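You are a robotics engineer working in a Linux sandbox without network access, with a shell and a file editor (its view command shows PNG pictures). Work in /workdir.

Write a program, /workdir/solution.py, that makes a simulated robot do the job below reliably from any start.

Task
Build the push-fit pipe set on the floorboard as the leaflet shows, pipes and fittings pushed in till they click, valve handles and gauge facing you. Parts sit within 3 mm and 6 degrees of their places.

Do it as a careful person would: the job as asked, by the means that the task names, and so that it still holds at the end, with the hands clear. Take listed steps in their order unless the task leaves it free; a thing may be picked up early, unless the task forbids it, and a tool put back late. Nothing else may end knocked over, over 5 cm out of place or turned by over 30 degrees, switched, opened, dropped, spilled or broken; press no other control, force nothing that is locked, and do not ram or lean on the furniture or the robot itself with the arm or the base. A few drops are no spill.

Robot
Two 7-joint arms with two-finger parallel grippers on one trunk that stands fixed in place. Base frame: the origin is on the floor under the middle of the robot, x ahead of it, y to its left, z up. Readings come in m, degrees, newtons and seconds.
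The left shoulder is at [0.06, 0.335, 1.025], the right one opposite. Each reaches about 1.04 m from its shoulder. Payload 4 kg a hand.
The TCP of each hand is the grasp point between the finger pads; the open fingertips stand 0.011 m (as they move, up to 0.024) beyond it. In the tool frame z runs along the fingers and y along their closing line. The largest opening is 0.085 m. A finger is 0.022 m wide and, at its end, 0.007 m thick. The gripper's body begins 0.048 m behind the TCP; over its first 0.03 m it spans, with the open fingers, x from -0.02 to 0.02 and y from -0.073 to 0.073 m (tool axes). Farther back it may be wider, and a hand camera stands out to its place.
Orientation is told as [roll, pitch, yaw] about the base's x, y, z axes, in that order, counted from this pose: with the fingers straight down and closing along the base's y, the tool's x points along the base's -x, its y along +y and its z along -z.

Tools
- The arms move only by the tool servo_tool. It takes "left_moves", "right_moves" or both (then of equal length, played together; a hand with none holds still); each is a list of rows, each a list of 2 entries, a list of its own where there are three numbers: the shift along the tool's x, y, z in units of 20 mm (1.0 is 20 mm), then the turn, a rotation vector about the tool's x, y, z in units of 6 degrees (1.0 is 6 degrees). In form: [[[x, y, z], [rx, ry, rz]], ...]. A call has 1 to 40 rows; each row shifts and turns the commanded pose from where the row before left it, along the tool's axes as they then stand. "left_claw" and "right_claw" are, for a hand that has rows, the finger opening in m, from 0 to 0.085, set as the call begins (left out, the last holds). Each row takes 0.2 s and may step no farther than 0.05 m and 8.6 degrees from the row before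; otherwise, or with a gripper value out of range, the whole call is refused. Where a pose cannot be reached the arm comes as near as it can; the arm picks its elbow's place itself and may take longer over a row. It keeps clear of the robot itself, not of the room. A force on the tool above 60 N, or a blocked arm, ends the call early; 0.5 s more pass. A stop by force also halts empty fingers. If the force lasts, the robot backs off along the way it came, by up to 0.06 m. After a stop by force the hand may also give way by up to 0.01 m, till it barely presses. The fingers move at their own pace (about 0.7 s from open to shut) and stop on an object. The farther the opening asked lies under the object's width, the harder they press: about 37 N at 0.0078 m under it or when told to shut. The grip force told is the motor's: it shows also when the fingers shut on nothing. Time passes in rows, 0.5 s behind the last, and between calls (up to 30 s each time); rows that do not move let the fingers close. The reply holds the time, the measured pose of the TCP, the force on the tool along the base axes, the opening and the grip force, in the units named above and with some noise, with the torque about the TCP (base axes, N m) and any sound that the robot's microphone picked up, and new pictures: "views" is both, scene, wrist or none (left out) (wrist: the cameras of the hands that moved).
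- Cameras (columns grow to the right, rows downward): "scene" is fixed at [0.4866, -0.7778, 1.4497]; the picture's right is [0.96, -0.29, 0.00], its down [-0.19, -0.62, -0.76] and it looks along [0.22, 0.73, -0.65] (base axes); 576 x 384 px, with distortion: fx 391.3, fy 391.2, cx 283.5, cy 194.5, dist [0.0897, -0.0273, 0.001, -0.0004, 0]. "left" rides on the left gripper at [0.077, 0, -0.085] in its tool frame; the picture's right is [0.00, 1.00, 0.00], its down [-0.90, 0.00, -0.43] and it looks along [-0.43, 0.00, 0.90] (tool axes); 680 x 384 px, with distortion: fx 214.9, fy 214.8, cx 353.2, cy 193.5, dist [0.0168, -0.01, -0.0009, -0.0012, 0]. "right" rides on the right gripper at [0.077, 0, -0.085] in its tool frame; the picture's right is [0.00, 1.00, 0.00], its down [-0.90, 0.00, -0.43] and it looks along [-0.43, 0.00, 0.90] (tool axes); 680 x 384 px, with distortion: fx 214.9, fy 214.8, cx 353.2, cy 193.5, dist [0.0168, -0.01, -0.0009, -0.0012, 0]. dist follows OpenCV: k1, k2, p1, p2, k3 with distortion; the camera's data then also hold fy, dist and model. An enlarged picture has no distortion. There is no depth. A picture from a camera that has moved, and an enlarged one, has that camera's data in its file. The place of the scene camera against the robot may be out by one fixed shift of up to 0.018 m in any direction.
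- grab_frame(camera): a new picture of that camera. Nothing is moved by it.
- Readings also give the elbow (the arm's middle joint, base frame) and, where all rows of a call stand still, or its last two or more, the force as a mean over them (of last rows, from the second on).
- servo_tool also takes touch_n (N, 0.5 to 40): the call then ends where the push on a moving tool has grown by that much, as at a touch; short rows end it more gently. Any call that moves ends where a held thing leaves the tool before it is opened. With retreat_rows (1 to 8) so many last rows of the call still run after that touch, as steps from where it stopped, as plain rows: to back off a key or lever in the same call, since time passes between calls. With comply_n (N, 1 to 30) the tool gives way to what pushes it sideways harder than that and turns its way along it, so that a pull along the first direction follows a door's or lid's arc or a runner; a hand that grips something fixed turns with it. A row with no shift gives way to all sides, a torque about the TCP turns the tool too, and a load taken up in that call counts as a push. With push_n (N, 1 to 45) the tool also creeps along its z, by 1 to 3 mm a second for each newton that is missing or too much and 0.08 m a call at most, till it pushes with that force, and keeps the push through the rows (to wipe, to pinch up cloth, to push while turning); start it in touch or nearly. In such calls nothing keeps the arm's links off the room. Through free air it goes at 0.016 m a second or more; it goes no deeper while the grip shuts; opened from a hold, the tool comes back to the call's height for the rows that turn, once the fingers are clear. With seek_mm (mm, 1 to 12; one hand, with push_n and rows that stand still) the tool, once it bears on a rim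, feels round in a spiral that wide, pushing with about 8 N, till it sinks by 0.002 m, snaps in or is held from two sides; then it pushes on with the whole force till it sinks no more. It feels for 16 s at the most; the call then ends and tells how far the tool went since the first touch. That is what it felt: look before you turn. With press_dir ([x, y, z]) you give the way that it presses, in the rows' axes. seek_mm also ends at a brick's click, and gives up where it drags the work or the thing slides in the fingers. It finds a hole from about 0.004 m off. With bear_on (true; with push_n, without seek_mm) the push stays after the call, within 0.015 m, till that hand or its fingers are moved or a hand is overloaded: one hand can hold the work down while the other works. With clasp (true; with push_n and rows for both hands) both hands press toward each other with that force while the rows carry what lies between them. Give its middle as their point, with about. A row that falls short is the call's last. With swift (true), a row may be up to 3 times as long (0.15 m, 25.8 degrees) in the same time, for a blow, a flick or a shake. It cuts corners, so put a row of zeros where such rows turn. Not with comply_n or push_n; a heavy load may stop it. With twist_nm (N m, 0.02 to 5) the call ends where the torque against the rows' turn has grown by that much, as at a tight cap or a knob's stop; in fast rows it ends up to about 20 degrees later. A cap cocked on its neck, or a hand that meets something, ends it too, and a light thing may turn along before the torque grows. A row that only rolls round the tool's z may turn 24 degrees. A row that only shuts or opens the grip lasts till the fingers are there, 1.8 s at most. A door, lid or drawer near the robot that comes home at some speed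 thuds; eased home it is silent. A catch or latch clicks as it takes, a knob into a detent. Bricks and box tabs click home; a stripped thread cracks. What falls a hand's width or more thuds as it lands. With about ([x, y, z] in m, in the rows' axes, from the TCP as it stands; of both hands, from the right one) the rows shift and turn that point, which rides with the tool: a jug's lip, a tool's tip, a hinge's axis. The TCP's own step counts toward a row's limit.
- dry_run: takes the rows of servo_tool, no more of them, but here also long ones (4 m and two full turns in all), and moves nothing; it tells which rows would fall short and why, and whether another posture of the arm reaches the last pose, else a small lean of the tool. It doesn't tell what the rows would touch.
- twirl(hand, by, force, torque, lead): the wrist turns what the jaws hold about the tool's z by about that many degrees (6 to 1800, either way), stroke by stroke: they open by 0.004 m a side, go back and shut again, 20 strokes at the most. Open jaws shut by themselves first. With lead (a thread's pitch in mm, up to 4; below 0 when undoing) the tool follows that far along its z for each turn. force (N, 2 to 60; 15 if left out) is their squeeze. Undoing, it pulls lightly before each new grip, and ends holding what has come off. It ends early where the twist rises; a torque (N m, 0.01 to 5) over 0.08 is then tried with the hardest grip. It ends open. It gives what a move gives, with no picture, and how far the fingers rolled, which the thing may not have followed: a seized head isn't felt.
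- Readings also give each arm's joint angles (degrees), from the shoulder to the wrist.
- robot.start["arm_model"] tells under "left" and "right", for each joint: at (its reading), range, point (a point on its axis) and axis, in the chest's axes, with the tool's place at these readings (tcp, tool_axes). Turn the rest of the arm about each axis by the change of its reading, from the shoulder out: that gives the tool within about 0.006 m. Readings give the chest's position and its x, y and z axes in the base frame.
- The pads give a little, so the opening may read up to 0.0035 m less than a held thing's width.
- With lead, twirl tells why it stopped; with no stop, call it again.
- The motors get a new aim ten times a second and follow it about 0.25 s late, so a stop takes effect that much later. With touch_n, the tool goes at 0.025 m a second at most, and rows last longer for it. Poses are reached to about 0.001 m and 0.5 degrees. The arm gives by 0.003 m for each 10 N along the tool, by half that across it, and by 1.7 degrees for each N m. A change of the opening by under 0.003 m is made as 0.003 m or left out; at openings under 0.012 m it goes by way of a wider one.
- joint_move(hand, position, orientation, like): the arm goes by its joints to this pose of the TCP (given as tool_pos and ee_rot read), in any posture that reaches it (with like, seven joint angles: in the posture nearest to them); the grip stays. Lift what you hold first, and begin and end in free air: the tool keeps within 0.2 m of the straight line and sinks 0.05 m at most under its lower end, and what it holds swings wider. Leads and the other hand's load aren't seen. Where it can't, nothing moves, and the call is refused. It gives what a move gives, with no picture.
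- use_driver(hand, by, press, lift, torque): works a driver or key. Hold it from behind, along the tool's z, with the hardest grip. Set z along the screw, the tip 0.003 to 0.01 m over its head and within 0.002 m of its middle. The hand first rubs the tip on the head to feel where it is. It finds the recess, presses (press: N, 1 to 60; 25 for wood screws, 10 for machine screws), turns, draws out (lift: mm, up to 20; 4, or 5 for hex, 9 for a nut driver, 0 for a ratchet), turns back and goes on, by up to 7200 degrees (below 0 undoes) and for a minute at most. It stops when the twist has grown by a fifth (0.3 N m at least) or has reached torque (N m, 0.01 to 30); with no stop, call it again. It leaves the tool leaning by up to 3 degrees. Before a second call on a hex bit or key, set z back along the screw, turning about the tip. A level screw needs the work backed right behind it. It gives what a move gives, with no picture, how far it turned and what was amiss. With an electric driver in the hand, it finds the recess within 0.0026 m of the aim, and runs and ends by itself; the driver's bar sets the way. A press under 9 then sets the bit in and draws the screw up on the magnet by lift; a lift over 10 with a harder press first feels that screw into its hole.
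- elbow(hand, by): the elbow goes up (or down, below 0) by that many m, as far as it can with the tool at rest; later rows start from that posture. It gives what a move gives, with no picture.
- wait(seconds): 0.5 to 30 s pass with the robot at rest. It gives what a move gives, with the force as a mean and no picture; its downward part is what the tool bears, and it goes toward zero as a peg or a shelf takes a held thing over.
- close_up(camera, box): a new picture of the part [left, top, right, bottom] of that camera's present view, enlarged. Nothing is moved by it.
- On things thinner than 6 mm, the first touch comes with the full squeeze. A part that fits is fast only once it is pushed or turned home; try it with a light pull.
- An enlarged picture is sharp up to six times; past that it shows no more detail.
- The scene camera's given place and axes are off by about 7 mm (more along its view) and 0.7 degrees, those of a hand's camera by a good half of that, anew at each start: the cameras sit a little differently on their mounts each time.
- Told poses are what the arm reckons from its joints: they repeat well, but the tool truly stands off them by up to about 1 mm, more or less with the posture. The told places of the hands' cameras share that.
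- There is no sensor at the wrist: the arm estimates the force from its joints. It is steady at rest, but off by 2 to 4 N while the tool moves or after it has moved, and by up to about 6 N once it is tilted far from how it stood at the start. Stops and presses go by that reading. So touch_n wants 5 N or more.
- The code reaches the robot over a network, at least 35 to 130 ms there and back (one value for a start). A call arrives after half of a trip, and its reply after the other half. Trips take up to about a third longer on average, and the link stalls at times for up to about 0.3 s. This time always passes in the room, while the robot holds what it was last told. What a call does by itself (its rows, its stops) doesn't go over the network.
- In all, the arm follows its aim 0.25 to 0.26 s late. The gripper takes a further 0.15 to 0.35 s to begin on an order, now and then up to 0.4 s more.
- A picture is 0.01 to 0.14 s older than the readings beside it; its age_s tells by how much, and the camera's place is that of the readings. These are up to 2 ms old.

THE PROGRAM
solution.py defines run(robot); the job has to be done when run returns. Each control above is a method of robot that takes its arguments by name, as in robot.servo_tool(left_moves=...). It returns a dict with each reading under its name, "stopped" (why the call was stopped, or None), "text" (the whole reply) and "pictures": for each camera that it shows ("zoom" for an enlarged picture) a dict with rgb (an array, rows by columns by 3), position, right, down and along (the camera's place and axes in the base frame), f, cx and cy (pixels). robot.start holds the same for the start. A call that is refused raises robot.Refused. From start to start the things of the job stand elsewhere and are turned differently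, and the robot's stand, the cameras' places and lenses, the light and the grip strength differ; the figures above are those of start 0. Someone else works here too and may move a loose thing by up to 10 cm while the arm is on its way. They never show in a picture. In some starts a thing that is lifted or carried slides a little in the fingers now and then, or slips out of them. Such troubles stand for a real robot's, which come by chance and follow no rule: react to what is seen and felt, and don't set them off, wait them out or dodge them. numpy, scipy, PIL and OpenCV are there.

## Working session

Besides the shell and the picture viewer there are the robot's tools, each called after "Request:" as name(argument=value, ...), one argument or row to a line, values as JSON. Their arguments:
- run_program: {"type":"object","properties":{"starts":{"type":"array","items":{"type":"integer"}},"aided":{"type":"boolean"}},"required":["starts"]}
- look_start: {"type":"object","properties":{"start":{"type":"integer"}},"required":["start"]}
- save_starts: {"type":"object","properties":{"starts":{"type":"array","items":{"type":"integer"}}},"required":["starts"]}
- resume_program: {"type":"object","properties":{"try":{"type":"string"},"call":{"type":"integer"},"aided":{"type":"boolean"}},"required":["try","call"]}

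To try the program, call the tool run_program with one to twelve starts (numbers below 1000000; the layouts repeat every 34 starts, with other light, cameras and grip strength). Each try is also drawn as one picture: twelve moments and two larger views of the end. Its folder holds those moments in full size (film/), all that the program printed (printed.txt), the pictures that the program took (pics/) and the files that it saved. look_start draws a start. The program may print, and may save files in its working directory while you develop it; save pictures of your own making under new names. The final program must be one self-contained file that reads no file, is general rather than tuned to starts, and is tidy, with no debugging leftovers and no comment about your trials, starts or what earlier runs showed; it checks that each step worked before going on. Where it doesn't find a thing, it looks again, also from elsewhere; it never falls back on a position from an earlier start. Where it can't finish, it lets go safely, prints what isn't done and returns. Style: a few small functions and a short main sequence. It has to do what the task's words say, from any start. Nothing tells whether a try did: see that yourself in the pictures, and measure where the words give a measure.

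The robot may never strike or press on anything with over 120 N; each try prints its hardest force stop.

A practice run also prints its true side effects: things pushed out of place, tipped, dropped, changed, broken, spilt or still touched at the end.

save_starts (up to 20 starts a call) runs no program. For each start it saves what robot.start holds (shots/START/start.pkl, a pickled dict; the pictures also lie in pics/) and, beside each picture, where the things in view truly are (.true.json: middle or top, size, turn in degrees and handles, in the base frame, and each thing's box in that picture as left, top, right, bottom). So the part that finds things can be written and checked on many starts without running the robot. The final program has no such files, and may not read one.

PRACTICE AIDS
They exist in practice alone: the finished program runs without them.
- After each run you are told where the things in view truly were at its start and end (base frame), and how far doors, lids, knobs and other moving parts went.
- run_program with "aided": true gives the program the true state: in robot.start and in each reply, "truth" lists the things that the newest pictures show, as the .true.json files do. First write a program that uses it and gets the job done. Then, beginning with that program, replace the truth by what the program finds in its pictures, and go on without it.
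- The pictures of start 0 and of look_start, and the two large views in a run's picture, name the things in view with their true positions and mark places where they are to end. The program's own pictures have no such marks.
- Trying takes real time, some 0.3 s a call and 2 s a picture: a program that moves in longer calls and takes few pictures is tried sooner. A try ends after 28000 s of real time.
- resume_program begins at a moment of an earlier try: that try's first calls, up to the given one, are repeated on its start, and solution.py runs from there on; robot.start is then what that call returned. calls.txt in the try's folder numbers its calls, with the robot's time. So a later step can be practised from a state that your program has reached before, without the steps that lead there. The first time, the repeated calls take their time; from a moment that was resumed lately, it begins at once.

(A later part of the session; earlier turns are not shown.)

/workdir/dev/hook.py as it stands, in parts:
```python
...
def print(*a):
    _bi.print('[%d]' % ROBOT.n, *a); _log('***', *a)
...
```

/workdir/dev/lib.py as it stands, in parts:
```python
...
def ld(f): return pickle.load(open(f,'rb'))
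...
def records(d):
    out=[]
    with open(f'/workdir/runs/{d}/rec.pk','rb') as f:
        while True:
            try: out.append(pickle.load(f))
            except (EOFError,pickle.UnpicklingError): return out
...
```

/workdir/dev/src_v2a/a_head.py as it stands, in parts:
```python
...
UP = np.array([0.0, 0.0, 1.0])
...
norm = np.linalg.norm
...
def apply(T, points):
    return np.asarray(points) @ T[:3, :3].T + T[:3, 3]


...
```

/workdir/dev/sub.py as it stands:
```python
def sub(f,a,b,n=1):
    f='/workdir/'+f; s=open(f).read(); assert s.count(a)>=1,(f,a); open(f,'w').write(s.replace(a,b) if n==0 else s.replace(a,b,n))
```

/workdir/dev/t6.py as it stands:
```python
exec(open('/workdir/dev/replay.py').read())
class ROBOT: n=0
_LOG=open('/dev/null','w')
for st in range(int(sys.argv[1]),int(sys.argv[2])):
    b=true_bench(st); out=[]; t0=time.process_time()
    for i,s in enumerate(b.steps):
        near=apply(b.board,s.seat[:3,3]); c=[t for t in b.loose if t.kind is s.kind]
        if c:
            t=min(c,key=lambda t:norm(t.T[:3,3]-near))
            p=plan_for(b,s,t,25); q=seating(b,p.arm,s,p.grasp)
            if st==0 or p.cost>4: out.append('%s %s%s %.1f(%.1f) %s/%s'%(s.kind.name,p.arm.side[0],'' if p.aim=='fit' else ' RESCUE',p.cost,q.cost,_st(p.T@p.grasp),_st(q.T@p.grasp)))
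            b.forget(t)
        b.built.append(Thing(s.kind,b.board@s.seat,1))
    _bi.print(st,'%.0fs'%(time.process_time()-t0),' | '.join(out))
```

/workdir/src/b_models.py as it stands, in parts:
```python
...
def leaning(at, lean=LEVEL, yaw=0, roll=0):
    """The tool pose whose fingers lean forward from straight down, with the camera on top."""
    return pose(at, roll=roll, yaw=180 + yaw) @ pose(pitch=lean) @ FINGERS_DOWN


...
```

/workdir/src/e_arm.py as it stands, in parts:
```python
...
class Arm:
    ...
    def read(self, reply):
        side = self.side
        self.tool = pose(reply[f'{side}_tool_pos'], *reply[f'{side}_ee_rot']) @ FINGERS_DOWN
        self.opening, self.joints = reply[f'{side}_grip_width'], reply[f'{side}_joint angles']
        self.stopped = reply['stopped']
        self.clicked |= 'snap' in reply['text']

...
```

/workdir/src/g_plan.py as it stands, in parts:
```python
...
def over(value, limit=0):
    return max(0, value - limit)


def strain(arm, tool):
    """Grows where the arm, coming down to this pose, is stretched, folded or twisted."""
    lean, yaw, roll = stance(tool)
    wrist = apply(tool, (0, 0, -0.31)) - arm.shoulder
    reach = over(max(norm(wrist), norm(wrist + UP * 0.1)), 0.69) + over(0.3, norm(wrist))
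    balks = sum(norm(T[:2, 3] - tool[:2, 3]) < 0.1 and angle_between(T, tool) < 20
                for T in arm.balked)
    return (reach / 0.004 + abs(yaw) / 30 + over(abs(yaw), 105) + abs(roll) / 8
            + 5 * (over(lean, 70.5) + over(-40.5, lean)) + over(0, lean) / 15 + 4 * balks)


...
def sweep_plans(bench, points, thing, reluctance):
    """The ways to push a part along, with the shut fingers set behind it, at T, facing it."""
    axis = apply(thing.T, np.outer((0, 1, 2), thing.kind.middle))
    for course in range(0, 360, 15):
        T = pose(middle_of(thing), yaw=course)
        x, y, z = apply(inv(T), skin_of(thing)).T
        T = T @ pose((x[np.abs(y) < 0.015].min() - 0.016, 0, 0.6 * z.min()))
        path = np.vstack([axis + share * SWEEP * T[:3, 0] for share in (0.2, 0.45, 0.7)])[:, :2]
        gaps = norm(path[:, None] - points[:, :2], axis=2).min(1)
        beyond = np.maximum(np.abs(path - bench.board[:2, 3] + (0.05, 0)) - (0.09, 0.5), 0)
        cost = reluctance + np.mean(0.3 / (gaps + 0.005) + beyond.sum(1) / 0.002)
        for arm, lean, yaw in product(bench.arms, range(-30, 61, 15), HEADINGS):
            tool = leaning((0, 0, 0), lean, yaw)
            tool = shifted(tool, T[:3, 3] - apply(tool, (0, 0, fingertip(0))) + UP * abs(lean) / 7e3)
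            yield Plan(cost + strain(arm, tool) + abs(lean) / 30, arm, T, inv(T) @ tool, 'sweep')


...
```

```bash
cd /workdir && cut -c1-150 runs/029_start37/log.txt
```

```text
   9 mount 0.99 d[-1.8  2.9 -5.3] r[-0.2  0.  -0.1]
  14 mount 0.99 d[-2.6 -1.9  2.3] r[ 0.2 -0.6 -0.3]
  45    examine  0.77 wide insert seed [788. 190. 760.] at [778. 187. 749.] tilt 84 TRUE off [ 0.  1. -1.] tilt 84 yaw -55
  45 wide insert at [778. 187. 749.] score 0.77 tilt 84: left SWEEP 180 cost 45.1 l15 y-0 r0 (7s)
  48    feel short 0.6  F[1.6 0.5 0.8] 
  49    feel short 10.2 touch F[2.8 0.4 2.2] 
  59    examine  0.75 wide insert seed [736. 186. 760.] at [735. 187. 749.] tilt 84 TRUE off [-0.  0.  0.] tilt 84 yaw -64
  59 wide insert at [735. 187. 749.] score 0.75 tilt 84: left RESCUE cost 40.1 l-14 y-2 r15 (4s)
  60 *** the left hand does not reach [0.74 0.19 0.88]
  66    examine  0.92 wide insert seed [698. 268. 762.] at [698. 267. 763.] tilt 1 TRUE off [-0.  0.  1.] tilt 0 yaw -90
  66 wide insert at [698. 267. 763.] score 0.92 tilt 1: left direct cost 0.4 l24 y2 r0
  69    pick     0.92 d[-0.5 -0.1 -0.2] r[ 0.  0. -0.]
  71    feel short 0.5  F[0.5 1.4 0.8] 
  72    fingers 21.1
  76    inspect  0.80 d[-0.1 -0.  -0.6] r[ 0.   1.4 -0. ]
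  77    aim      0.95 d[-0.1  0.2  0. ] r[ 0. -0.  0.]
  79    inspect  0.77 d[-0.1 -0.   0. ] r[-0.   1.1 -0. ]
  81    feel short 0.9  F[-1.5 -0.6  1.8] foot[703.9  13.4 856.5]
  82    fingers 34.9
  84    settle   0.97 d[ 0.1 -0.3  0.1] r[-0.  0.  0.]
  85 *** cpu 43 s
```

```bash
cd /workdir && python - <<'E'
exec(open('/workdir/dev/lib.py').read())
S=ld('shots/0/start.pkl'); m=S['arm_model']['left']; P=np.array(m['point']); print(P, norm(P[3]-P[1]), norm(P[5]-P[3]), norm(np.array(m['tcp'])-P[5]), m['range'])
sh=np.array([0.06,0.335,1.025])
for z in (0.76,0.86,0.88):
  for r in (15,-15):
    t=leaning((0.735,0.187,z),-14,-2,r); print(z,r,norm(apply(t,(0,0,-0.31))-sh))
for n,(name,k,r) in enumerate(records('029_start37')):
    if n in (59,60,61) and 'left_tool_pos' in r: print(n,r['left_tool_pos'],r['left_ee_rot'],r['left_joint angles'],r['stopped'], r['text'][:300])
E
grep -h "does not reach" runs/02[3-9]*/log.txt | cut -c1-100 | sort | uniq -c | sort -rn | head
```

```text
[[ 0.06   0.33  -0.128]
 [ 0.06   0.335  0.   ]
 [ 0.175  0.333  0.177]
 [ 0.285  0.319  0.355]
 [ 0.445  0.191  0.317]
 [ 0.528  0.129  0.296]
 [ 0.528  0.129  0.129]] 0.4207831508033562 0.3144362733528051 0.30950008077543373 [[-175.0, 175.0], [-126.0, 126.0], [-175.0, 175.0], [2.0, 145.0], [-175.0, 175.0], [-117.0, 117.0], [-175.0, 175.0]]
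0.76 15 0.7566121865764701
0.76 -15 0.7817836859179496
0.86 15 0.7665314672909368
0.86 -15 0.7913875289885637
0.88 15 0.7700598601676564
0.88 -15 0.7948055856200675
60 [0.7256, 0.1842, 0.8891] [13.0, -8.2, 176.7] [6.8, 75.7, 26.7, 2.7, -40.5, 109.0, -7.0] None clock: 651.1
left_tool_pos: [0.7256, 0.1842, 0.8891]
left_ee_rot: [13.0, -8.2, 176.7]
left_ft_force: [-1.0, 0.1, 0.1]
left_wrist_torque: [0.04, -0.16, 0.08]
left_grip_width: 0.0295
left_finger_force: 0.0
left_joint angles: [6.8, 75.7, 26.7, 2.7, -40.5, 109.0, -7.0]
left_elbow: [0.466, 0.2869, 1.126]
61 [0.6287, 0.1851, 0.9555] [0.0, 24.9, 179.6] [46.3, 31.5, 43.4, 95.1, -26.7, 38.3, 6.2] None clock: 653.9
left_tool_pos: [0.6287, 0.1851, 0.9555]
left_ee_rot: [0.0, 24.9, 179.6]
left_ft_force: [2.4, 2.0, 0.7]
left_mean force: [2.08, 2.36, 0.83]
left_wrist_torque: [-0.42, 0.2, -0.09]
left_grip_width: 0.0853
left_finger_force: 0.1
left_joint angles: [46.3, 31.5, 43.4, 95.1, -26.7, 38.3, 6.2]

      1  961 *** the right hand does not reach [ 0.86 -0.19  1.06]
      1  949 *** the right hand does not reach [ 0.86 -0.19  1.06]
      1  937 *** the right hand does not reach [ 0.86 -0.19  1.06]
      1  925 *** the right hand does not reach [ 0.86 -0.19  1.06]
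      1  913 *** the right hand does not reach [ 0.86 -0.19  1.06]
      1  901 *** the right hand does not reach [ 0.86 -0.19  1.06]
      1  889 *** the right hand does not reach [ 0.86 -0.19  1.06]
      1  877 *** the right hand does not reach [ 0.86 -0.19  1.06]
      1  865 *** the right hand does not reach [ 0.86 -0.19  1.06]
      1  787 *** the right hand does not reach [ 0.85 -0.24  0.83]
```

```bash
cd /workdir && python - <<'E'
exec(open('dev/sub.py').read())
sub('src/g_plan.py',"    reach = over(max(norm(wrist), norm(wrist + UP * 0.1)), 0.69) + over(0.3, norm(wrist))\n","    far = max(norm(wrist), norm(wrist + UP * 0.1))\n    reach = over(far, 0.69) + 8 * over(far, 0.73) + over(0.3, norm(wrist))\n")
sub('src/g_plan.py',"for share in (0.2, 0.45, 0.7)","for share in (0.2, 0.5, 0.9)")
E
python dev/t20.py; python dev/t6.py 0 20 2>&1 | tail -25 | cut -c1-260
```

```text
[(array([757., 207., 740.]), array([853., 334., 768.])), (array([624., 179., 740.]), array([716., 286., 756.])), (array([ 806., -392.,  740.]), array([ 843., -268.,  760.]))]
wide insert (739, 197, 750) -22 right 42.3 left l5 y-22 r0 course -22 room 1.7 2s
wide insert (733, 258, 749) -10 right 37.1 left l5 y-10 r0 course -10 room 3.5 2s
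wide insert (778, 186, 750) 6 sweep 49.0 left l15 y-0 r0 course 180 room 2.7 6s
wide insert (735, 258, 749) 90 sweep 42.4 left l15 y-90 r0 course 90 room 1.9 6s
wide insert (746, 258, 749) 90 right 49.4 left l-15 y90 r0 course 90 room -3.6 8s
red valve (899, -259, 757) 0 right 69.7 right l40 y-0 r15 course 0 room -1.9 2s
red valve (851, -228, 757) 76 right 75.8 right l-0 y76 r15 course 56 room -2.3 3s
red valve (780, -30, 757) 90 right 88.7 right l-0 y-90 r-15 course 90 room -7.3 71s
thin red pipe (735, 258, 747.5) 90 sweep 45.7 left l0 y-90 r0 course 90 room 2.5 11s
thin red pipe (749, 258, 747.5) 90 right 53.7 left l-20 y90 r0 course 90 room -3.9 15s
wide red pipe (645, 0, 751) 90 sweep 47.3 left l60 y-30 r0 course -90 room 3.8 38s
wide red pipe (868, 250, 751) 90 right 85.1 left l-20 y90 r15 course 90 room -2.0 1s
thin collar (735, 258, 745.5) 0 sweep 42.2 left l15 y-90 r0 course 90 room 2.5 7s
0 2s thin red pipe l 0.6(0.0) l25 y-0 r0/l25 y-0 r0 | wide red pipe l 0.1(0.0) l25 y-0 r0/l25 y-0 r0 | wide blue pipe l 0.7(0.1) l25 y-0 r0/l25 y-0 r0 | thin blue pipe l 0.5(0.0) l35 y-0 r0/l35 y-0 r0 | thin collar l 0.6(0.5) l25 y-0 r0/l25 y-15 r0 | wide coll
1 1s 
2 1s 
3 1s 
4 1s 
5 1s 
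6 2s wide collar r 4.1(0.8) l35 y75 r0/l35 y-0 r0
7 2s 
8 1s 
9 1s 
10 2s 
11 1s 
12 1s 
13 1s 
14 1s 
15 1s 
16 2s blue valve r 4.6(0.0) l25 y-29 r0/l25 y-0 r0
17 2s 
18 2s 
19 2s 
```

```bash
cd /workdir && cat src/*.py dev/hook.py dev/drop2.py > solution.py
```

```text
(no output)
```

Request:
run_program(
  starts=[48,49,50,51,52,53],
  aided=true,
)

```text
start 48: the program ran to its end; ended at 1324 s after 752 calls; force stops 0; side effects: none; picture: runs/030_start48/film.png
truly, at the start (base frame, m): thin pipe collar middle [0.763, 0.376, 0.745], turned -97.0 degrees; thin pipe insert middle [0.642, 0.267, 0.762], turned -90.0 degrees; wide pipe collar middle [0.582, -0.217, 0.745], turned -81.0 degrees; wide pipe insert middle [0.698, 0.197, 0.762], turned -90.0 degrees; wide pipe collar middle [0.627, 0.399, 0.745], turned -79.0 degrees; wide pipe insert middle [0.698, 0.267, 0.762], turned -90.0 degrees; thin pipe collar middle [0.565, -0.367, 0.745], turned -124.0 degrees; thin pipe insert middle [0.642, 0.197, 0.762], turned -90.0 degrees; thin red pipe middle [0.775, 0.225, 0.79], turned -90.0 degrees; push-fit stop end middle [0.696, -0.472, 0.755], turned -117.0 degrees; wide red pipe middle [0.835, 0.315, 0.802], turned -90.0 degrees; red service valve middle [0.699, -0.351, 0.776], turned -73.0 degrees; wide blue pipe middle [0.835, 0.225, 0.802], turned -90.0 degrees; blue service valve middle [0.801, -0.153, 0.776], turned -117.0 degrees; thin blue pipe middle [0.775, 0.315, 0.79], turned -90.0 degrees; push-fit stop end middle [0.627, -0.416, 0.755], turned -63.0 degrees
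truly, at the end (base frame, m): thin pipe collar middle [0.705, 0.087, 0.803], turned -66.0 degrees; wide pipe collar middle [0.705, 0.013, 0.803], turned -81.0 degrees; wide pipe insert middle [0.705, 0.013, 0.864], turned -89.0 degrees; wide pipe collar middle [0.705, -0.073, 0.803], turned -78.0 degrees; thin pipe collar middle [0.705, -0.148, 0.803], turned -109.0 degrees; thin pipe insert middle [0.705, 0.088, 0.84], turned -90.0 degrees; push-fit stop end middle [0.705, -0.148, 0.85], turned -120.0 degrees; wide red pipe middle [0.705, 0.013, 0.82], turned -90.0 degrees; red service valve middle [0.698, 0.013, 0.891], turned -90.0 degrees; wide blue pipe middle [0.705, -0.073, 0.82], turned -89.0 degrees; blue service valve middle [0.698, -0.073, 0.891], turned -90.0 degrees; thin blue pipe middle [0.705, -0.148, 0.808], turned -90.0 degrees; push-fit stop end middle [0.705, 0.088, 0.85], turned 38.0 degrees; copper test loop middle [0.705, -0.031, 0.961], turned -90.0 degrees
[304] forced drop of the stop end
[338] the right hand does not see the stop end where it was
[405] forced drop of the red valve
[506] forced drop of the blue valve
[520] the right hand met something on its way to the blue valve
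[608] forced drop of the gauge loop
[752] cpu 265 s

start 49: the program ran to its end; ended at 1070 s after 682 calls; force stops 0; side effects: none; picture: runs/030_start49/film.png
truly, at the start (base frame, m): thin pipe collar middle [0.696, 0.327, 0.745], turned -60.0 degrees; thin pipe insert middle [0.642, 0.267, 0.762], turned -90.0 degrees; wide pipe collar middle [0.66, -0.219, 0.745], turned -57.0 degrees; wide pipe insert middle [0.698, 0.197, 0.762], turned -90.0 degrees; wide pipe collar middle [0.571, 0.32, 0.745], turned -116.0 degrees; wide pipe insert middle [0.698, 0.267, 0.762], turned -90.0 degrees; thin pipe collar middle [0.596, -0.304, 0.745], turned -79.0 degrees; thin pipe insert middle [0.642, 0.197, 0.762], turned -90.0 degrees; thin red pipe middle [0.775, 0.225, 0.79], turned -90.0 degrees; push-fit stop end middle [0.617, -0.411, 0.755], turned -123.0 degrees; wide red pipe middle [0.835, 0.315, 0.802], turned -90.0 degrees; red service valve middle [0.7, -0.365, 0.776], turned -87.0 degrees; wide blue pipe middle [0.835, 0.225, 0.802], turned -90.0 degrees; blue service valve middle [0.79, -0.2, 0.776], turned -60.0 degrees; thin blue pipe middle [0.775, 0.315, 0.79], turned -90.0 degrees; push-fit stop end middle [0.676, -0.463, 0.755], turned -109.0 degrees
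truly, at the end (base frame, m): thin pipe collar middle [0.705, 0.087, 0.803], turned -135.0 degrees; thin pipe insert middle [0.705, -0.148, 0.84], turned -95.0 degrees; wide pipe collar middle [0.705, 0.012, 0.803], turned -107.0 degrees; wide pipe insert middle [0.705, 0.013, 0.864], turned -64.0 degrees; wide pipe collar middle [0.704, -0.073, 0.803], turned -149.0 degrees; wide pipe insert middle [0.705, -0.073, 0.864], turned 33.0 degrees; thin pipe collar middle [0.705, -0.149, 0.803], turned -62.0 degrees; thin pipe insert middle [0.705, 0.088, 0.84], turned 11.0 degrees; thin red pipe middle [0.705, 0.088, 0.808], turned -96.0 degrees; push-fit stop end middle [0.705, 0.088, 0.85], turned -120.0 degrees; wide red pipe middle [0.705, 0.013, 0.82], turned -90.0 degrees; red service valve middle [0.698, 0.013, 0.891], turned -89.0 degrees; wide blue pipe middle [0.705, -0.073, 0.82], turned -90.0 degrees; blue service valve middle [0.698, -0.073, 0.891], turned -93.0 degrees; thin blue pipe middle [0.705, -0.148, 0.808], turned -90.0 degrees; push-fit stop end middle [0.705, -0.148, 0.85], turned -127.0 degrees
[44] forced drop of the thin red pipe
[173] forced drop of the wide collar
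[210] the left hand does not see the wide collar where it was
[271] forced drop of the thin insert
[333] forced drop of the wide insert
[374] forced drop of the wide insert
[458] forced drop of the stop end
[504] forced drop of the stop end
[544] forced drop of the red valve
[682] cpu 150 s

start 50: the program ran to its end; ended at 1127 s after 704 calls; force stops 0; side effects: none; picture: runs/030_start50/film.png
truly, at the start (base frame, m): thin pipe collar middle [0.776, 0.397, 0.745], turned -107.0 degrees; thin pipe insert middle [0.642, 0.267, 0.762], turned -90.0 degrees; wide pipe collar middle [0.604, -0.265, 0.745], turned -82.0 degrees; wide pipe insert middle [0.698, 0.197, 0.762], turned -90.0 degrees; wide pipe collar middle [0.586, 0.37, 0.745], turned -79.0 degrees; wide pipe insert middle [0.698, 0.267, 0.762], turned -90.0 degrees; thin pipe collar middle [0.617, -0.381, 0.745], turned -96.0 degrees; thin pipe insert middle [0.642, 0.197, 0.762], turned -90.0 degrees; thin red pipe middle [0.775, 0.225, 0.79], turned -90.0 degrees; push-fit stop end middle [0.692, -0.467, 0.755], turned -95.0 degrees; wide red pipe middle [0.835, 0.315, 0.802], turned -90.0 degrees; red service valve middle [0.696, -0.343, 0.776], turned -113.0 degrees; wide blue pipe middle [0.835, 0.225, 0.802], turned -90.0 degrees; blue service valve middle [0.72, -0.231, 0.776], turned -119.0 degrees; thin blue pipe middle [0.775, 0.315, 0.79], turned -90.0 degrees; push-fit stop end middle [0.763, -0.319, 0.755], turned -69.0 degrees
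truly, at the end (base frame, m): thin pipe collar middle [0.705, 0.088, 0.803], turned -121.0 degrees; thin pipe insert middle [0.705, -0.148, 0.84], turned -5.0 degrees; wide pipe collar middle [0.705, 0.013, 0.803], turned -70.0 degrees; wide pipe insert middle [0.705, 0.013, 0.864], turned -50.0 degrees; wide pipe collar middle [0.705, -0.074, 0.803], turned -77.0 degrees; wide pipe insert middle [0.705, -0.073, 0.864], turned -91.0 degrees; thin pipe collar middle [0.705, -0.148, 0.803], turned -85.0 degrees; thin pipe insert middle [0.705, 0.088, 0.84], turned -132.0 degrees; thin red pipe middle [0.705, 0.088, 0.808], turned -90.0 degrees; push-fit stop end middle [0.705, -0.148, 0.85], turned -104.0 degrees; wide red pipe middle [0.705, 0.013, 0.82], turned -90.0 degrees; red service valve middle [0.698, 0.013, 0.891], turned -92.0 degrees; wide blue pipe middle [0.705, -0.073, 0.82], turned -75.0 degrees; blue service valve middle [0.698, -0.073, 0.891], turned -90.0 degrees; thin blue pipe middle [0.705, -0.148, 0.808], turned -90.0 degrees; push-fit stop end middle [0.705, 0.088, 0.85], turned -61.0 degrees
[160] forced drop of the wide collar
[225] forced drop of the thin collar
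[266] forced drop of the thin insert
[328] forced drop of the wide insert
[451] forced drop of the thin insert
[587] forced drop of the blue valve
[601] the right hand met something on its way to the blue valve
[704] cpu 191 s

start 51: the program ran to its end; ended at 1351 s after 881 calls; force stops 0; side effects: none; picture: runs/030_start51/film.png
truly, at the start (base frame, m): thin pipe collar middle [0.786, 0.383, 0.745], turned -92.0 degrees; thin pipe insert middle [0.642, 0.267, 0.762], turned -90.0 degrees; wide pipe collar middle [0.599, -0.221, 0.745], turned -93.0 degrees; wide pipe insert middle [0.698, 0.197, 0.762], turned -90.0 degrees; wide pipe collar middle [0.583, 0.295, 0.745], turned -93.0 degrees; wide pipe insert middle [0.698, 0.267, 0.762], turned -90.0 degrees; thin pipe collar middle [0.748, -0.251, 0.745], turned -109.0 degrees; thin pipe insert middle [0.642, 0.197, 0.762], turned -90.0 degrees; thin red pipe middle [0.775, 0.225, 0.79], turned -90.0 degrees; push-fit stop end middle [0.655, -0.425, 0.755], turned -113.0 degrees; wide red pipe middle [0.835, 0.315, 0.802], turned -90.0 degrees; red service valve middle [0.737, -0.336, 0.776], turned -123.0 degrees; wide blue pipe middle [0.835, 0.225, 0.802], turned -90.0 degrees; blue service valve middle [0.6, -0.138, 0.776], turned -60.0 degrees; thin blue pipe middle [0.775, 0.315, 0.79], turned -90.0 degrees; push-fit stop end middle [0.6, -0.451, 0.755], turned -69.0 degrees
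truly, at the end (base frame, m): thin pipe collar middle [0.705, -0.148, 0.803], turned -46.0 degrees; thin pipe insert middle [0.705, -0.148, 0.84], turned -101.0 degrees; wide pipe collar middle [0.706, 0.013, 0.803], turned -99.0 degrees; wide pipe insert middle [0.705, 0.013, 0.864], turned -99.0 degrees; wide pipe collar middle [0.705, -0.073, 0.803], turned -94.0 degrees; wide pipe insert middle [0.705, -0.073, 0.864], turned -147.0 degrees; thin pipe collar middle [0.705, 0.088, 0.803], turned -64.0 degrees; thin pipe insert middle [0.705, 0.088, 0.84], turned -34.0 degrees; thin red pipe middle [0.705, 0.088, 0.808], turned -48.0 degrees; push-fit stop end middle [0.705, 0.088, 0.85], turned 163.0 degrees; wide red pipe middle [0.705, 0.013, 0.82], turned -99.0 degrees; red service valve middle [0.698, 0.013, 0.891], turned -89.0 degrees; wide blue pipe middle [0.705, -0.073, 0.82], turned -84.0 degrees; blue service valve middle [0.698, -0.073, 0.891], turned -90.0 degrees; thin blue pipe middle [0.705, -0.148, 0.808], turned -90.0 degrees; push-fit stop end middle [0.705, -0.148, 0.85], turned 166.0 degrees
[44] forced drop of the thin red pipe
[82] forced drop of the wide red pipe
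[121] forced drop of the wide blue pipe
[207] forced drop of the wide collar
[251] forced drop of the wide collar
[313] forced drop of the thin insert
[418] forced drop of the wide insert
[485] forced drop of the wide insert
[632] forced drop of the stop end
[702] forced drop of the stop end
[765] forced drop of the red valve
[831] forced drop of the gauge loop
[881] cpu 174 s

start 52: the program ran to its end; ended at 1531 s after 814 calls; force stops 0; side effects: none; picture: runs/030_start52/film.png
truly, at the start (base frame, m): thin pipe collar middle [0.706, 0.339, 0.745], turned -78.0 degrees; thin pipe insert middle [0.642, 0.267, 0.762], turned -90.0 degrees; wide pipe collar middle [0.558, -0.136, 0.745], turned -91.0 degrees; wide pipe insert middle [0.698, 0.197, 0.762], turned -90.0 degrees; wide pipe collar middle [0.566, 0.321, 0.745], turned -71.0 degrees; wide pipe insert middle [0.698, 0.267, 0.762], turned -90.0 degrees; thin pipe collar middle [0.634, -0.312, 0.745], turned -113.0 degrees; thin pipe insert middle [0.642, 0.197, 0.762], turned -90.0 degrees; thin red pipe middle [0.775, 0.225, 0.79], turned -90.0 degrees; push-fit stop end middle [0.737, -0.329, 0.755], turned -122.0 degrees; wide red pipe middle [0.835, 0.315, 0.802], turned -90.0 degrees; red service valve middle [0.822, -0.225, 0.776], turned -104.0 degrees; wide blue pipe middle [0.835, 0.225, 0.802], turned -90.0 degrees; blue service valve middle [0.738, -0.227, 0.776], turned -63.0 degrees; thin blue pipe middle [0.775, 0.315, 0.79], turned -90.0 degrees; push-fit stop end middle [0.591, -0.392, 0.755], turned -119.0 degrees
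truly, at the end (base frame, m): thin pipe collar middle [0.705, 0.088, 0.803], turned -121.0 degrees; thin pipe insert middle [0.705, -0.148, 0.84], turned 3.0 degrees; wide pipe collar middle [0.704, 0.013, 0.803], turned -96.0 degrees; wide pipe insert middle [0.705, 0.013, 0.864], turned -72.0 degrees; wide pipe collar middle [0.705, -0.072, 0.803], turned -72.0 degrees; wide pipe insert middle [0.705, -0.073, 0.864], turned -83.0 degrees; thin pipe collar middle [0.705, -0.148, 0.803], turned -78.0 degrees; thin pipe insert middle [0.705, 0.088, 0.84], turned -97.0 degrees; thin red pipe middle [0.705, 0.088, 0.808], turned -90.0 degrees; push-fit stop end middle [0.705, 0.088, 0.85], turned -3.0 degrees; wide red pipe middle [0.705, 0.013, 0.82], turned -90.0 degrees; red service valve middle [0.877, -0.282, 0.755], turned 40.0 degrees; wide blue pipe middle [0.705, -0.073, 0.82], turned -90.0 degrees; blue service valve middle [0.737, -0.223, 0.776], turned -77.0 degrees; thin blue pipe middle [0.705, -0.148, 0.808], turned -103.0 degrees; push-fit stop end middle [0.705, -0.148, 0.85], turned -120.0 degrees
[133] the thin collar slipped out of the fingers
[149] forced drop of the thin collar
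[237] forced drop of the thin collar
[277] forced drop of the thin insert
[338] forced drop of the wide insert
[403] forced drop of the thin insert
[490] forced drop of the stop end
[583] forced drop of the red valve
[597] the right hand met something on its way to the red valve
[615] the right hand met something on its way to the red valve
[633] the right hand met something on its way to the red valve
[651] the right hand met something on its way to the red valve
[669] the right hand met something on its way to the red valve
[687] the right hand met something on its way to the red valve
[721] the right hand met something on its way to the red valve
[739] the right hand met something on its way to the red valve
[757] the right hand met something on its way to the red valve
[771] the right hand does not reach [ 0.86 -0.26  1.05]
[787] the right hand met something on its way to the red valve
[801] the right hand does not reach [ 0.87 -0.27  1.05]
[813] the right hand does not reach [ 0.86 -0.27  1.05]
[813] FAILED the red valve could not be fitted
[814] cpu 404 s

start 53: the program ran to its end; ended at 1432 s after 865 calls; force stops 0; side effects: pf insert on the floor; picture: runs/030_start53/film.png
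truly, at the start (base frame, m): thin pipe collar middle [0.702, 0.398, 0.745], turned -78.0 degrees; thin pipe insert middle [0.642, 0.267, 0.762], turned -90.0 degrees; wide pipe collar middle [0.605, -0.18, 0.745], turned -76.0 degrees; wide pipe insert middle [0.698, 0.197, 0.762], turned -90.0 degrees; wide pipe collar middle [0.568, 0.348, 0.745], turned -96.0 degrees; wide pipe insert middle [0.698, 0.267, 0.762], turned -90.0 degrees; thin pipe collar middle [0.607, -0.268, 0.745], turned -69.0 degrees; thin pipe insert middle [0.642, 0.197, 0.762], turned -90.0 degrees; thin red pipe middle [0.775, 0.225, 0.79], turned -90.0 degrees; push-fit stop end middle [0.558, -0.429, 0.755], turned -98.0 degrees; wide red pipe middle [0.835, 0.315, 0.802], turned -90.0 degrees; red service valve middle [0.697, -0.342, 0.776], turned -113.0 degrees; wide blue pipe middle [0.835, 0.225, 0.802], turned -90.0 degrees; blue service valve middle [0.727, -0.239, 0.776], turned -118.0 degrees; thin blue pipe middle [0.775, 0.315, 0.79], turned -90.0 degrees; push-fit stop end middle [0.713, -0.418, 0.755], turned -84.0 degrees
truly, at the end (base frame, m): thin pipe collar middle [0.705, -0.148, 0.803], turned -77.0 degrees; wide pipe collar middle [0.705, 0.013, 0.803], turned -84.0 degrees; wide pipe insert middle [0.333, 0.257, 0.014], turned -151.0 degrees; wide pipe collar middle [0.705, -0.073, 0.803], turned -90.0 degrees; thin pipe collar middle [0.705, 0.088, 0.803], turned -70.0 degrees; thin pipe insert middle [0.705, 0.088, 0.84], turned -89.0 degrees; push-fit stop end middle [0.705, -0.148, 0.85], turned -107.0 degrees; wide red pipe middle [0.705, 0.013, 0.82], turned -75.0 degrees; red service valve middle [0.698, 0.013, 0.891], turned -91.0 degrees; wide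 blue pipe middle [0.705, -0.073, 0.82], turned -90.0 degrees; blue service valve middle [0.698, -0.073, 0.891], turned -90.0 degrees; thin blue pipe middle [0.705, -0.148, 0.808], turned -90.0 degrees; push-fit stop end middle [0.705, 0.088, 0.85], turned 1.0 degrees; copper test loop middle [0.705, -0.031, 0.961], turned -90.0 degrees
[160] forced drop of the wide collar
[178] the wide collar slipped out of the fingers
[219] forced drop of the wide collar
[299] forced drop of the wide insert
[317] the wide insert slipped out of the fingers
[540] FAILED the wide insert could not be fitted
[551] forced drop of the thin insert
[591] forced drop of the stop end
[676] forced drop of the stop end
[717] forced drop of the red valve
[794] the blue valve slipped out of the fingers
[837] forced drop of the gauge loop
[865] cpu 251 s
```

```bash
cd /workdir && ls && wc -l src/*.py && ls runs | tail -20 && cat src/a_head.py src/b_models.py
```

```text
dev
pics
runs
shots
solution.py
src
start0
   81 src/a_head.py
  188 src/b_models.py
  138 src/c_parts.py
  233 src/d_vision.py
  126 src/d_wfind.py
  138 src/e_arm.py
  201 src/f_bench.py
  160 src/g_plan.py
  224 src/h_work.py
 1489 total
024_start37
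024_start38
024_start39
024_start40
025_start37
026_start37
027_start34
028_start42
028_start43
028_start44
028_start45
028_start46
028_start47
029_start37
030_start48
030_start49
030_start50
030_start51
030_start52
030_start53
"""Builds the push-fit pipe set on the floorboard, in the order of the leaflet.

Every thing is found by fitting the edges of a simple solid model to pictures from the hand
cameras. Lengths are in m and angles in degrees; the models' measures are given in mm.
A pose is a 4 x 4 matrix. A part's frame has its origin at its foot, z up its axis and its
handle or dial towards -x.
"""
from collections import namedtuple
from contextlib import contextmanager
from copy import copy
from functools import cached_property, lru_cache
from itertools import islice, product

import cv2
import numpy as np
from scipy.spatial.transform import Rotation

MM = 0.001
UP = np.array([0.0, 0.0, 1.0])
inv = np.linalg.inv
norm = np.linalg.norm


class Trouble(Exception):
    """Something did not go as it should."""


@contextmanager
def tolerated():
    """Tells of a trouble and goes on."""
    try:
        yield
    except Trouble as trouble:
        print(trouble)


# ---------------------------------------------------------------- poses

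def pose(at=(0, 0, 0), roll=0, pitch=0, yaw=0):
    T = np.eye(4)
    T[:3, :3] = Rotation.from_euler('xyz', [roll, pitch, yaw], degrees=True).as_matrix()
    T[:3, 3] = at
    return T


def apply(T, points):
    return np.asarray(points) @ T[:3, :3].T + T[:3, 3]


def shifted(T, by):
    T = T.copy()
    T[:3, 3] += by
    return T


def turned(T, rotvec, about):
    """The pose turned about a point by a rotation vector (radians, outer axes)."""
    turn = np.eye(4)
    turn[:3, :3] = Rotation.from_rotvec(rotvec).as_matrix()
    return shifted(turn @ shifted(T, -about), about)


def turn_between(A, B):
    return Rotation.from_matrix(B[:3, :3] @ A[:3, :3].T).as_rotvec()


def angle_between(A, B):
    return np.degrees(norm(turn_between(A, B)))


def heading(v):
    return np.degrees(np.arctan2(v[1], v[0]))


def tilt(T):
    return np.degrees(np.arccos(np.clip(T[2, 2], -1, 1)))


def unit(v):
    return v / np.maximum(norm(v, axis=-1, keepdims=True), 1e-12)


# ---------------------------------------------------------------- models

def stroke(a, b, gap=1.2 * MM):
    """Points along a straight edge, each with the edge's direction."""
    a, b = np.asarray(a, float), np.asarray(b, float)
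    n = max(1, round(norm(b - a) / gap))
    points = a + (np.arange(n)[:, None] + 0.5) / n * (b - a)
    return np.hstack([points, np.tile(unit(b - a), (n, 1))])


def circle(radius, z, gap=1.2 * MM):
    """Points round a level circle, each with the circle's direction."""
    a = np.linspace(0, 2 * np.pi, max(1, round(2 * np.pi * radius / gap)), endpoint=False)
    c, s, o = np.cos(a), np.sin(a), np.zeros_like(a)
    return np.c_[radius * c, radius * s, o + z, -s, c, o]


class Lathe:
    """A turned solid: its (radius, height) outline, and the rims and flanks that show as edges."""
    GRID = 0.1 * MM

    def __init__(self, outline, rims=(), flanks=(), at=np.eye(4)):
        self.at, self.flanks = at, np.reshape(flanks, (-1, 3)) * MM
        self.rims = [circle(r * MM, z * MM) for r, z in rims]
        outline = np.array(outline) * MM
        cells = np.round(outline / self.GRID).astype(np.int32) + [0, 1]
        solid = cv2.fillPoly(np.zeros(cells.max(0)[::-1] + 2, np.uint8), [cells], 1)
        self.solid = cv2.erode(solid, np.ones((9, 9), np.uint8)) > 0
        stations = np.vstack([stroke(a, b, 6 * MM)[:, :2] for a, b in zip(outline, outline[1:])])
        self.skin = np.vstack([circle(r, z, 6 * MM)[:, :3] for r, z in np.r_[outline, stations]])

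    def edges(self, eye):
        found = list(self.rims)
        for r, low, high in self.flanks:
            spread = np.arccos(min(1, r / max(norm(eye[:2]), 1e-9)))
            for a in np.arctan2(eye[1], eye[0]) + np.array([-spread, spread]):
                x, y = r * np.cos(a), r * np.sin(a)
                found.append(stroke((x, y, low), (x, y, high)))
        return found

    def holds(self, P):
        row = np.clip(P[..., 2] / self.GRID + 1.5, 0, self.solid.shape[0] - 1)
        col = np.minimum(np.hypot(P[..., 0], P[..., 1]) / self.GRID + 0.5, self.solid.shape[1] - 1)
        return self.solid[row.astype(int), col.astype(int)]


class Block:
    """A box between two corners, with the lines and the level rings (x, y, z, radius) that show."""

    def __init__(self, low, high, lines=(), rings=()):
        self.at, self.low, self.high = np.eye(4), np.array(low) * MM, np.array(high) * MM
        self.lines = [stroke(*np.array(ends) * MM) for ends in lines]
        self.lines += [circle(r * MM, z * MM) + np.r_[x, y, 0, 0, 0, 0] * MM for x, y, z, r in rings]
        self.core = np.array([(self.low + 2.5 * MM, self.high - 2.5 * MM)])

    @cached_property
    def skin(self):
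        axes = [np.linspace(a, b, int((b - a) / (7 * MM)) + 2) for a, b in zip(self.low, self.high)]
        grid = np.stack(np.meshgrid(*axes), -1).reshape(-1, 3)
        return grid[((grid == self.low) | (grid == self.high)).any(1)]

    def edges(self, eye):
        return self.lines

    def holds(self, P):
        return ((P > self.low + 0.4 * MM) & (P < self.high - 0.4 * MM)).all(-1)


class Model:
    """Solids that make up one thing, with spots on it that must have certain colours.

    It needs some of these colours in sight, and turns most readily about its pivot. Nothing of
    it shows under the height low, or behind the solids that are its covers.
    """

    def __init__(self, solids, spots=(), needs=1, pivot=(0, 0, 0), low=-np.inf):
        self.solids, self.pivot, self.low, self.covers = solids, np.array(pivot) * MM, low, []
        self.spots = [(colour, np.array(points, float) * MM) for colour, points in spots]
        self.needs = needs

    def but(self, **changes):
        model = copy(self)
        vars(model).update(changes)
        return model

    def solids_at(self, T):
        moved = [copy(solid) for solid in self.solids]
        for solid in moved:
            solid.at = T @ solid.at
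        return moved

    @cached_property
    def skin(self):
        return np.vstack([apply(solid.at, solid.skin) for solid in self.solids])

    def holds(self, P):
        return np.any([s.holds(apply(inv(s.at), P)) for s in self.solids + self.covers], axis=0)

    def shows(self, points, eye):
        steps = np.r_[1:40:1.2, 40:200:4][:, None, None] * MM
        hidden = self.holds(points + steps * unit(eye - points)).any(0)
        return ~hidden & (points[:, 2] >= self.low)

    def edges(self, eye):
        """Points and directions of the edges that are seen from this place."""
        points, ways = [], []
        for solid in self.solids:
            for edge in solid.edges(apply(inv(solid.at), eye)):
                points.append(apply(solid.at, edge[:, :3]))
                ways.append(edge[:, 3:] @ solid.at[:3, :3].T)
        points, ways = np.vstack(points), np.vstack(ways)
        seen = self.shows(points, eye)
        return points[seen], ways[seen]


# ---------------------------------------------------------------- the hand

FINGERS_DOWN = np.diag([-1.0, 1.0, -1.0, 1.0])
NOMINAL_MOUNT = pose((0.077, 0, -0.085), roll=-25.45, yaw=90)
WIDEST = 0.085
LEVEL = 25  # the hand's lean at which its camera looks straight down


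def leaning(at, lean=LEVEL, yaw=0, roll=0):
    """The tool pose whose fingers lean forward from straight down, with the camera on top."""
    return pose(at, roll=roll, yaw=180 + yaw) @ pose(pitch=lean) @ FINGERS_DOWN


def stance(tool):
    """The lean, yaw and roll of a tool pose."""
    x, y, z = tool[:3, :3].T
    return np.degrees([np.arctan2(x[2], -z[2]), np.arctan2(y[0], -y[1]), np.arcsin(0.999999 * y[2])])


def way(A, B, step):
    """The tool poses on the straight way from one to another, both ends included."""
    a, b = (np.r_[T[:3, 3], stance(T)] for T in (A, B))
    n = max(1, norm(b[:3] - a[:3]) / step, norm(b[3:] - a[3:]) / 7)
    return [leaning(p[:3], *p[3:]) for p in np.linspace(a, b, int(np.ceil(n)) + 1)]


def fingertip(opening):
    """How far the fingertips stand beyond the TCP at this opening."""
    return np.sqrt(0.0575 ** 2 - (opening / 2 - 0.0057) ** 2) - 0.0333


def pad_edges(opening):
    """The edges of the finger pads that the hand's own camera sees, in the tool frame."""
    y, tip = opening / 2 / MM, fingertip(opening) / MM
    lines = [[(11, y + 1.5, tip - 35), (11, y + 1.5, tip - 6)],
             [(11, y + 6.5, tip - 35), (11, y + 6.5, tip - 14)],
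             [(11, y + 2, tip - 37.5), (11, y + 6, tip - 37.5)],
             [(11, y + 2, tip - 3.45), (11, y + 6, tip - 3.45)],
             [(-11, y, tip - 35), (-11, y, tip - 6)],
             [(-6.5, y, tip), (6.5, y, tip)]]
    return Model([Block((0, 0, 0), (0, 0, 0), np.array(lines) * [1, s, 1]) for s in (-1, 1)])


@lru_cache(64)
def hand_boxes(opening):
    """The low and high corners of boxes that enclose the hand, in the tool frame."""
    y, tip = opening / 2 / MM, fingertip(opening) / MM
    finger = np.array([((-11, y, tip - 38), (11, y + 8, tip)),
                       ((-8, y + 6, tip - 38), (8, y + 16, tip - 6)),
                       ((-19, y + 1, tip - 58), (19, y + 15, tip - 38)),
                       ((-14, y + 15, tip - 58), (14, y + 33, tip - 41)),
                       ((-20, max(y / 2, 8), -68), (20, min(y + 46, 74), tip - 58))])
    body = [((-20, -30, -64), (20, 30, -48)), ((-20, -71, -96), (20, 71, -64)),
            ((-39, -42, -150), (39, 42, -80)), ((-50, -50, -300), (50, 50, -150)),
            ((39, -22, -112), (100, 22, -66)), ((39, -48, -180), (78, 48, -130))]
    return np.sort(np.vstack([finger, finger * [1, -1, 1], body]), axis=1) * MM


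@lru_cache(64)
def hand_points(opening):
    """The corners and the middles of the hand's boxes, of their edges and of their faces."""
    shares = np.array(list(product((0, 0.5, 1), repeat=3)))
    return np.vstack([low + shares * (high - low) for low, high in hand_boxes(opening)])


def clearance(tool, opening, points):
    """How far the hand keeps from these points; below 0 where it would hit one."""
    P = apply(inv(tool), points)
    P = P[(np.abs(P[:, :2]) < 0.11).all(1) & (P[:, 2] < 0.05)]
    return min(np.maximum(low - P, P - high).max(1).min(initial=1)
               for low, high in hand_boxes(opening))
```

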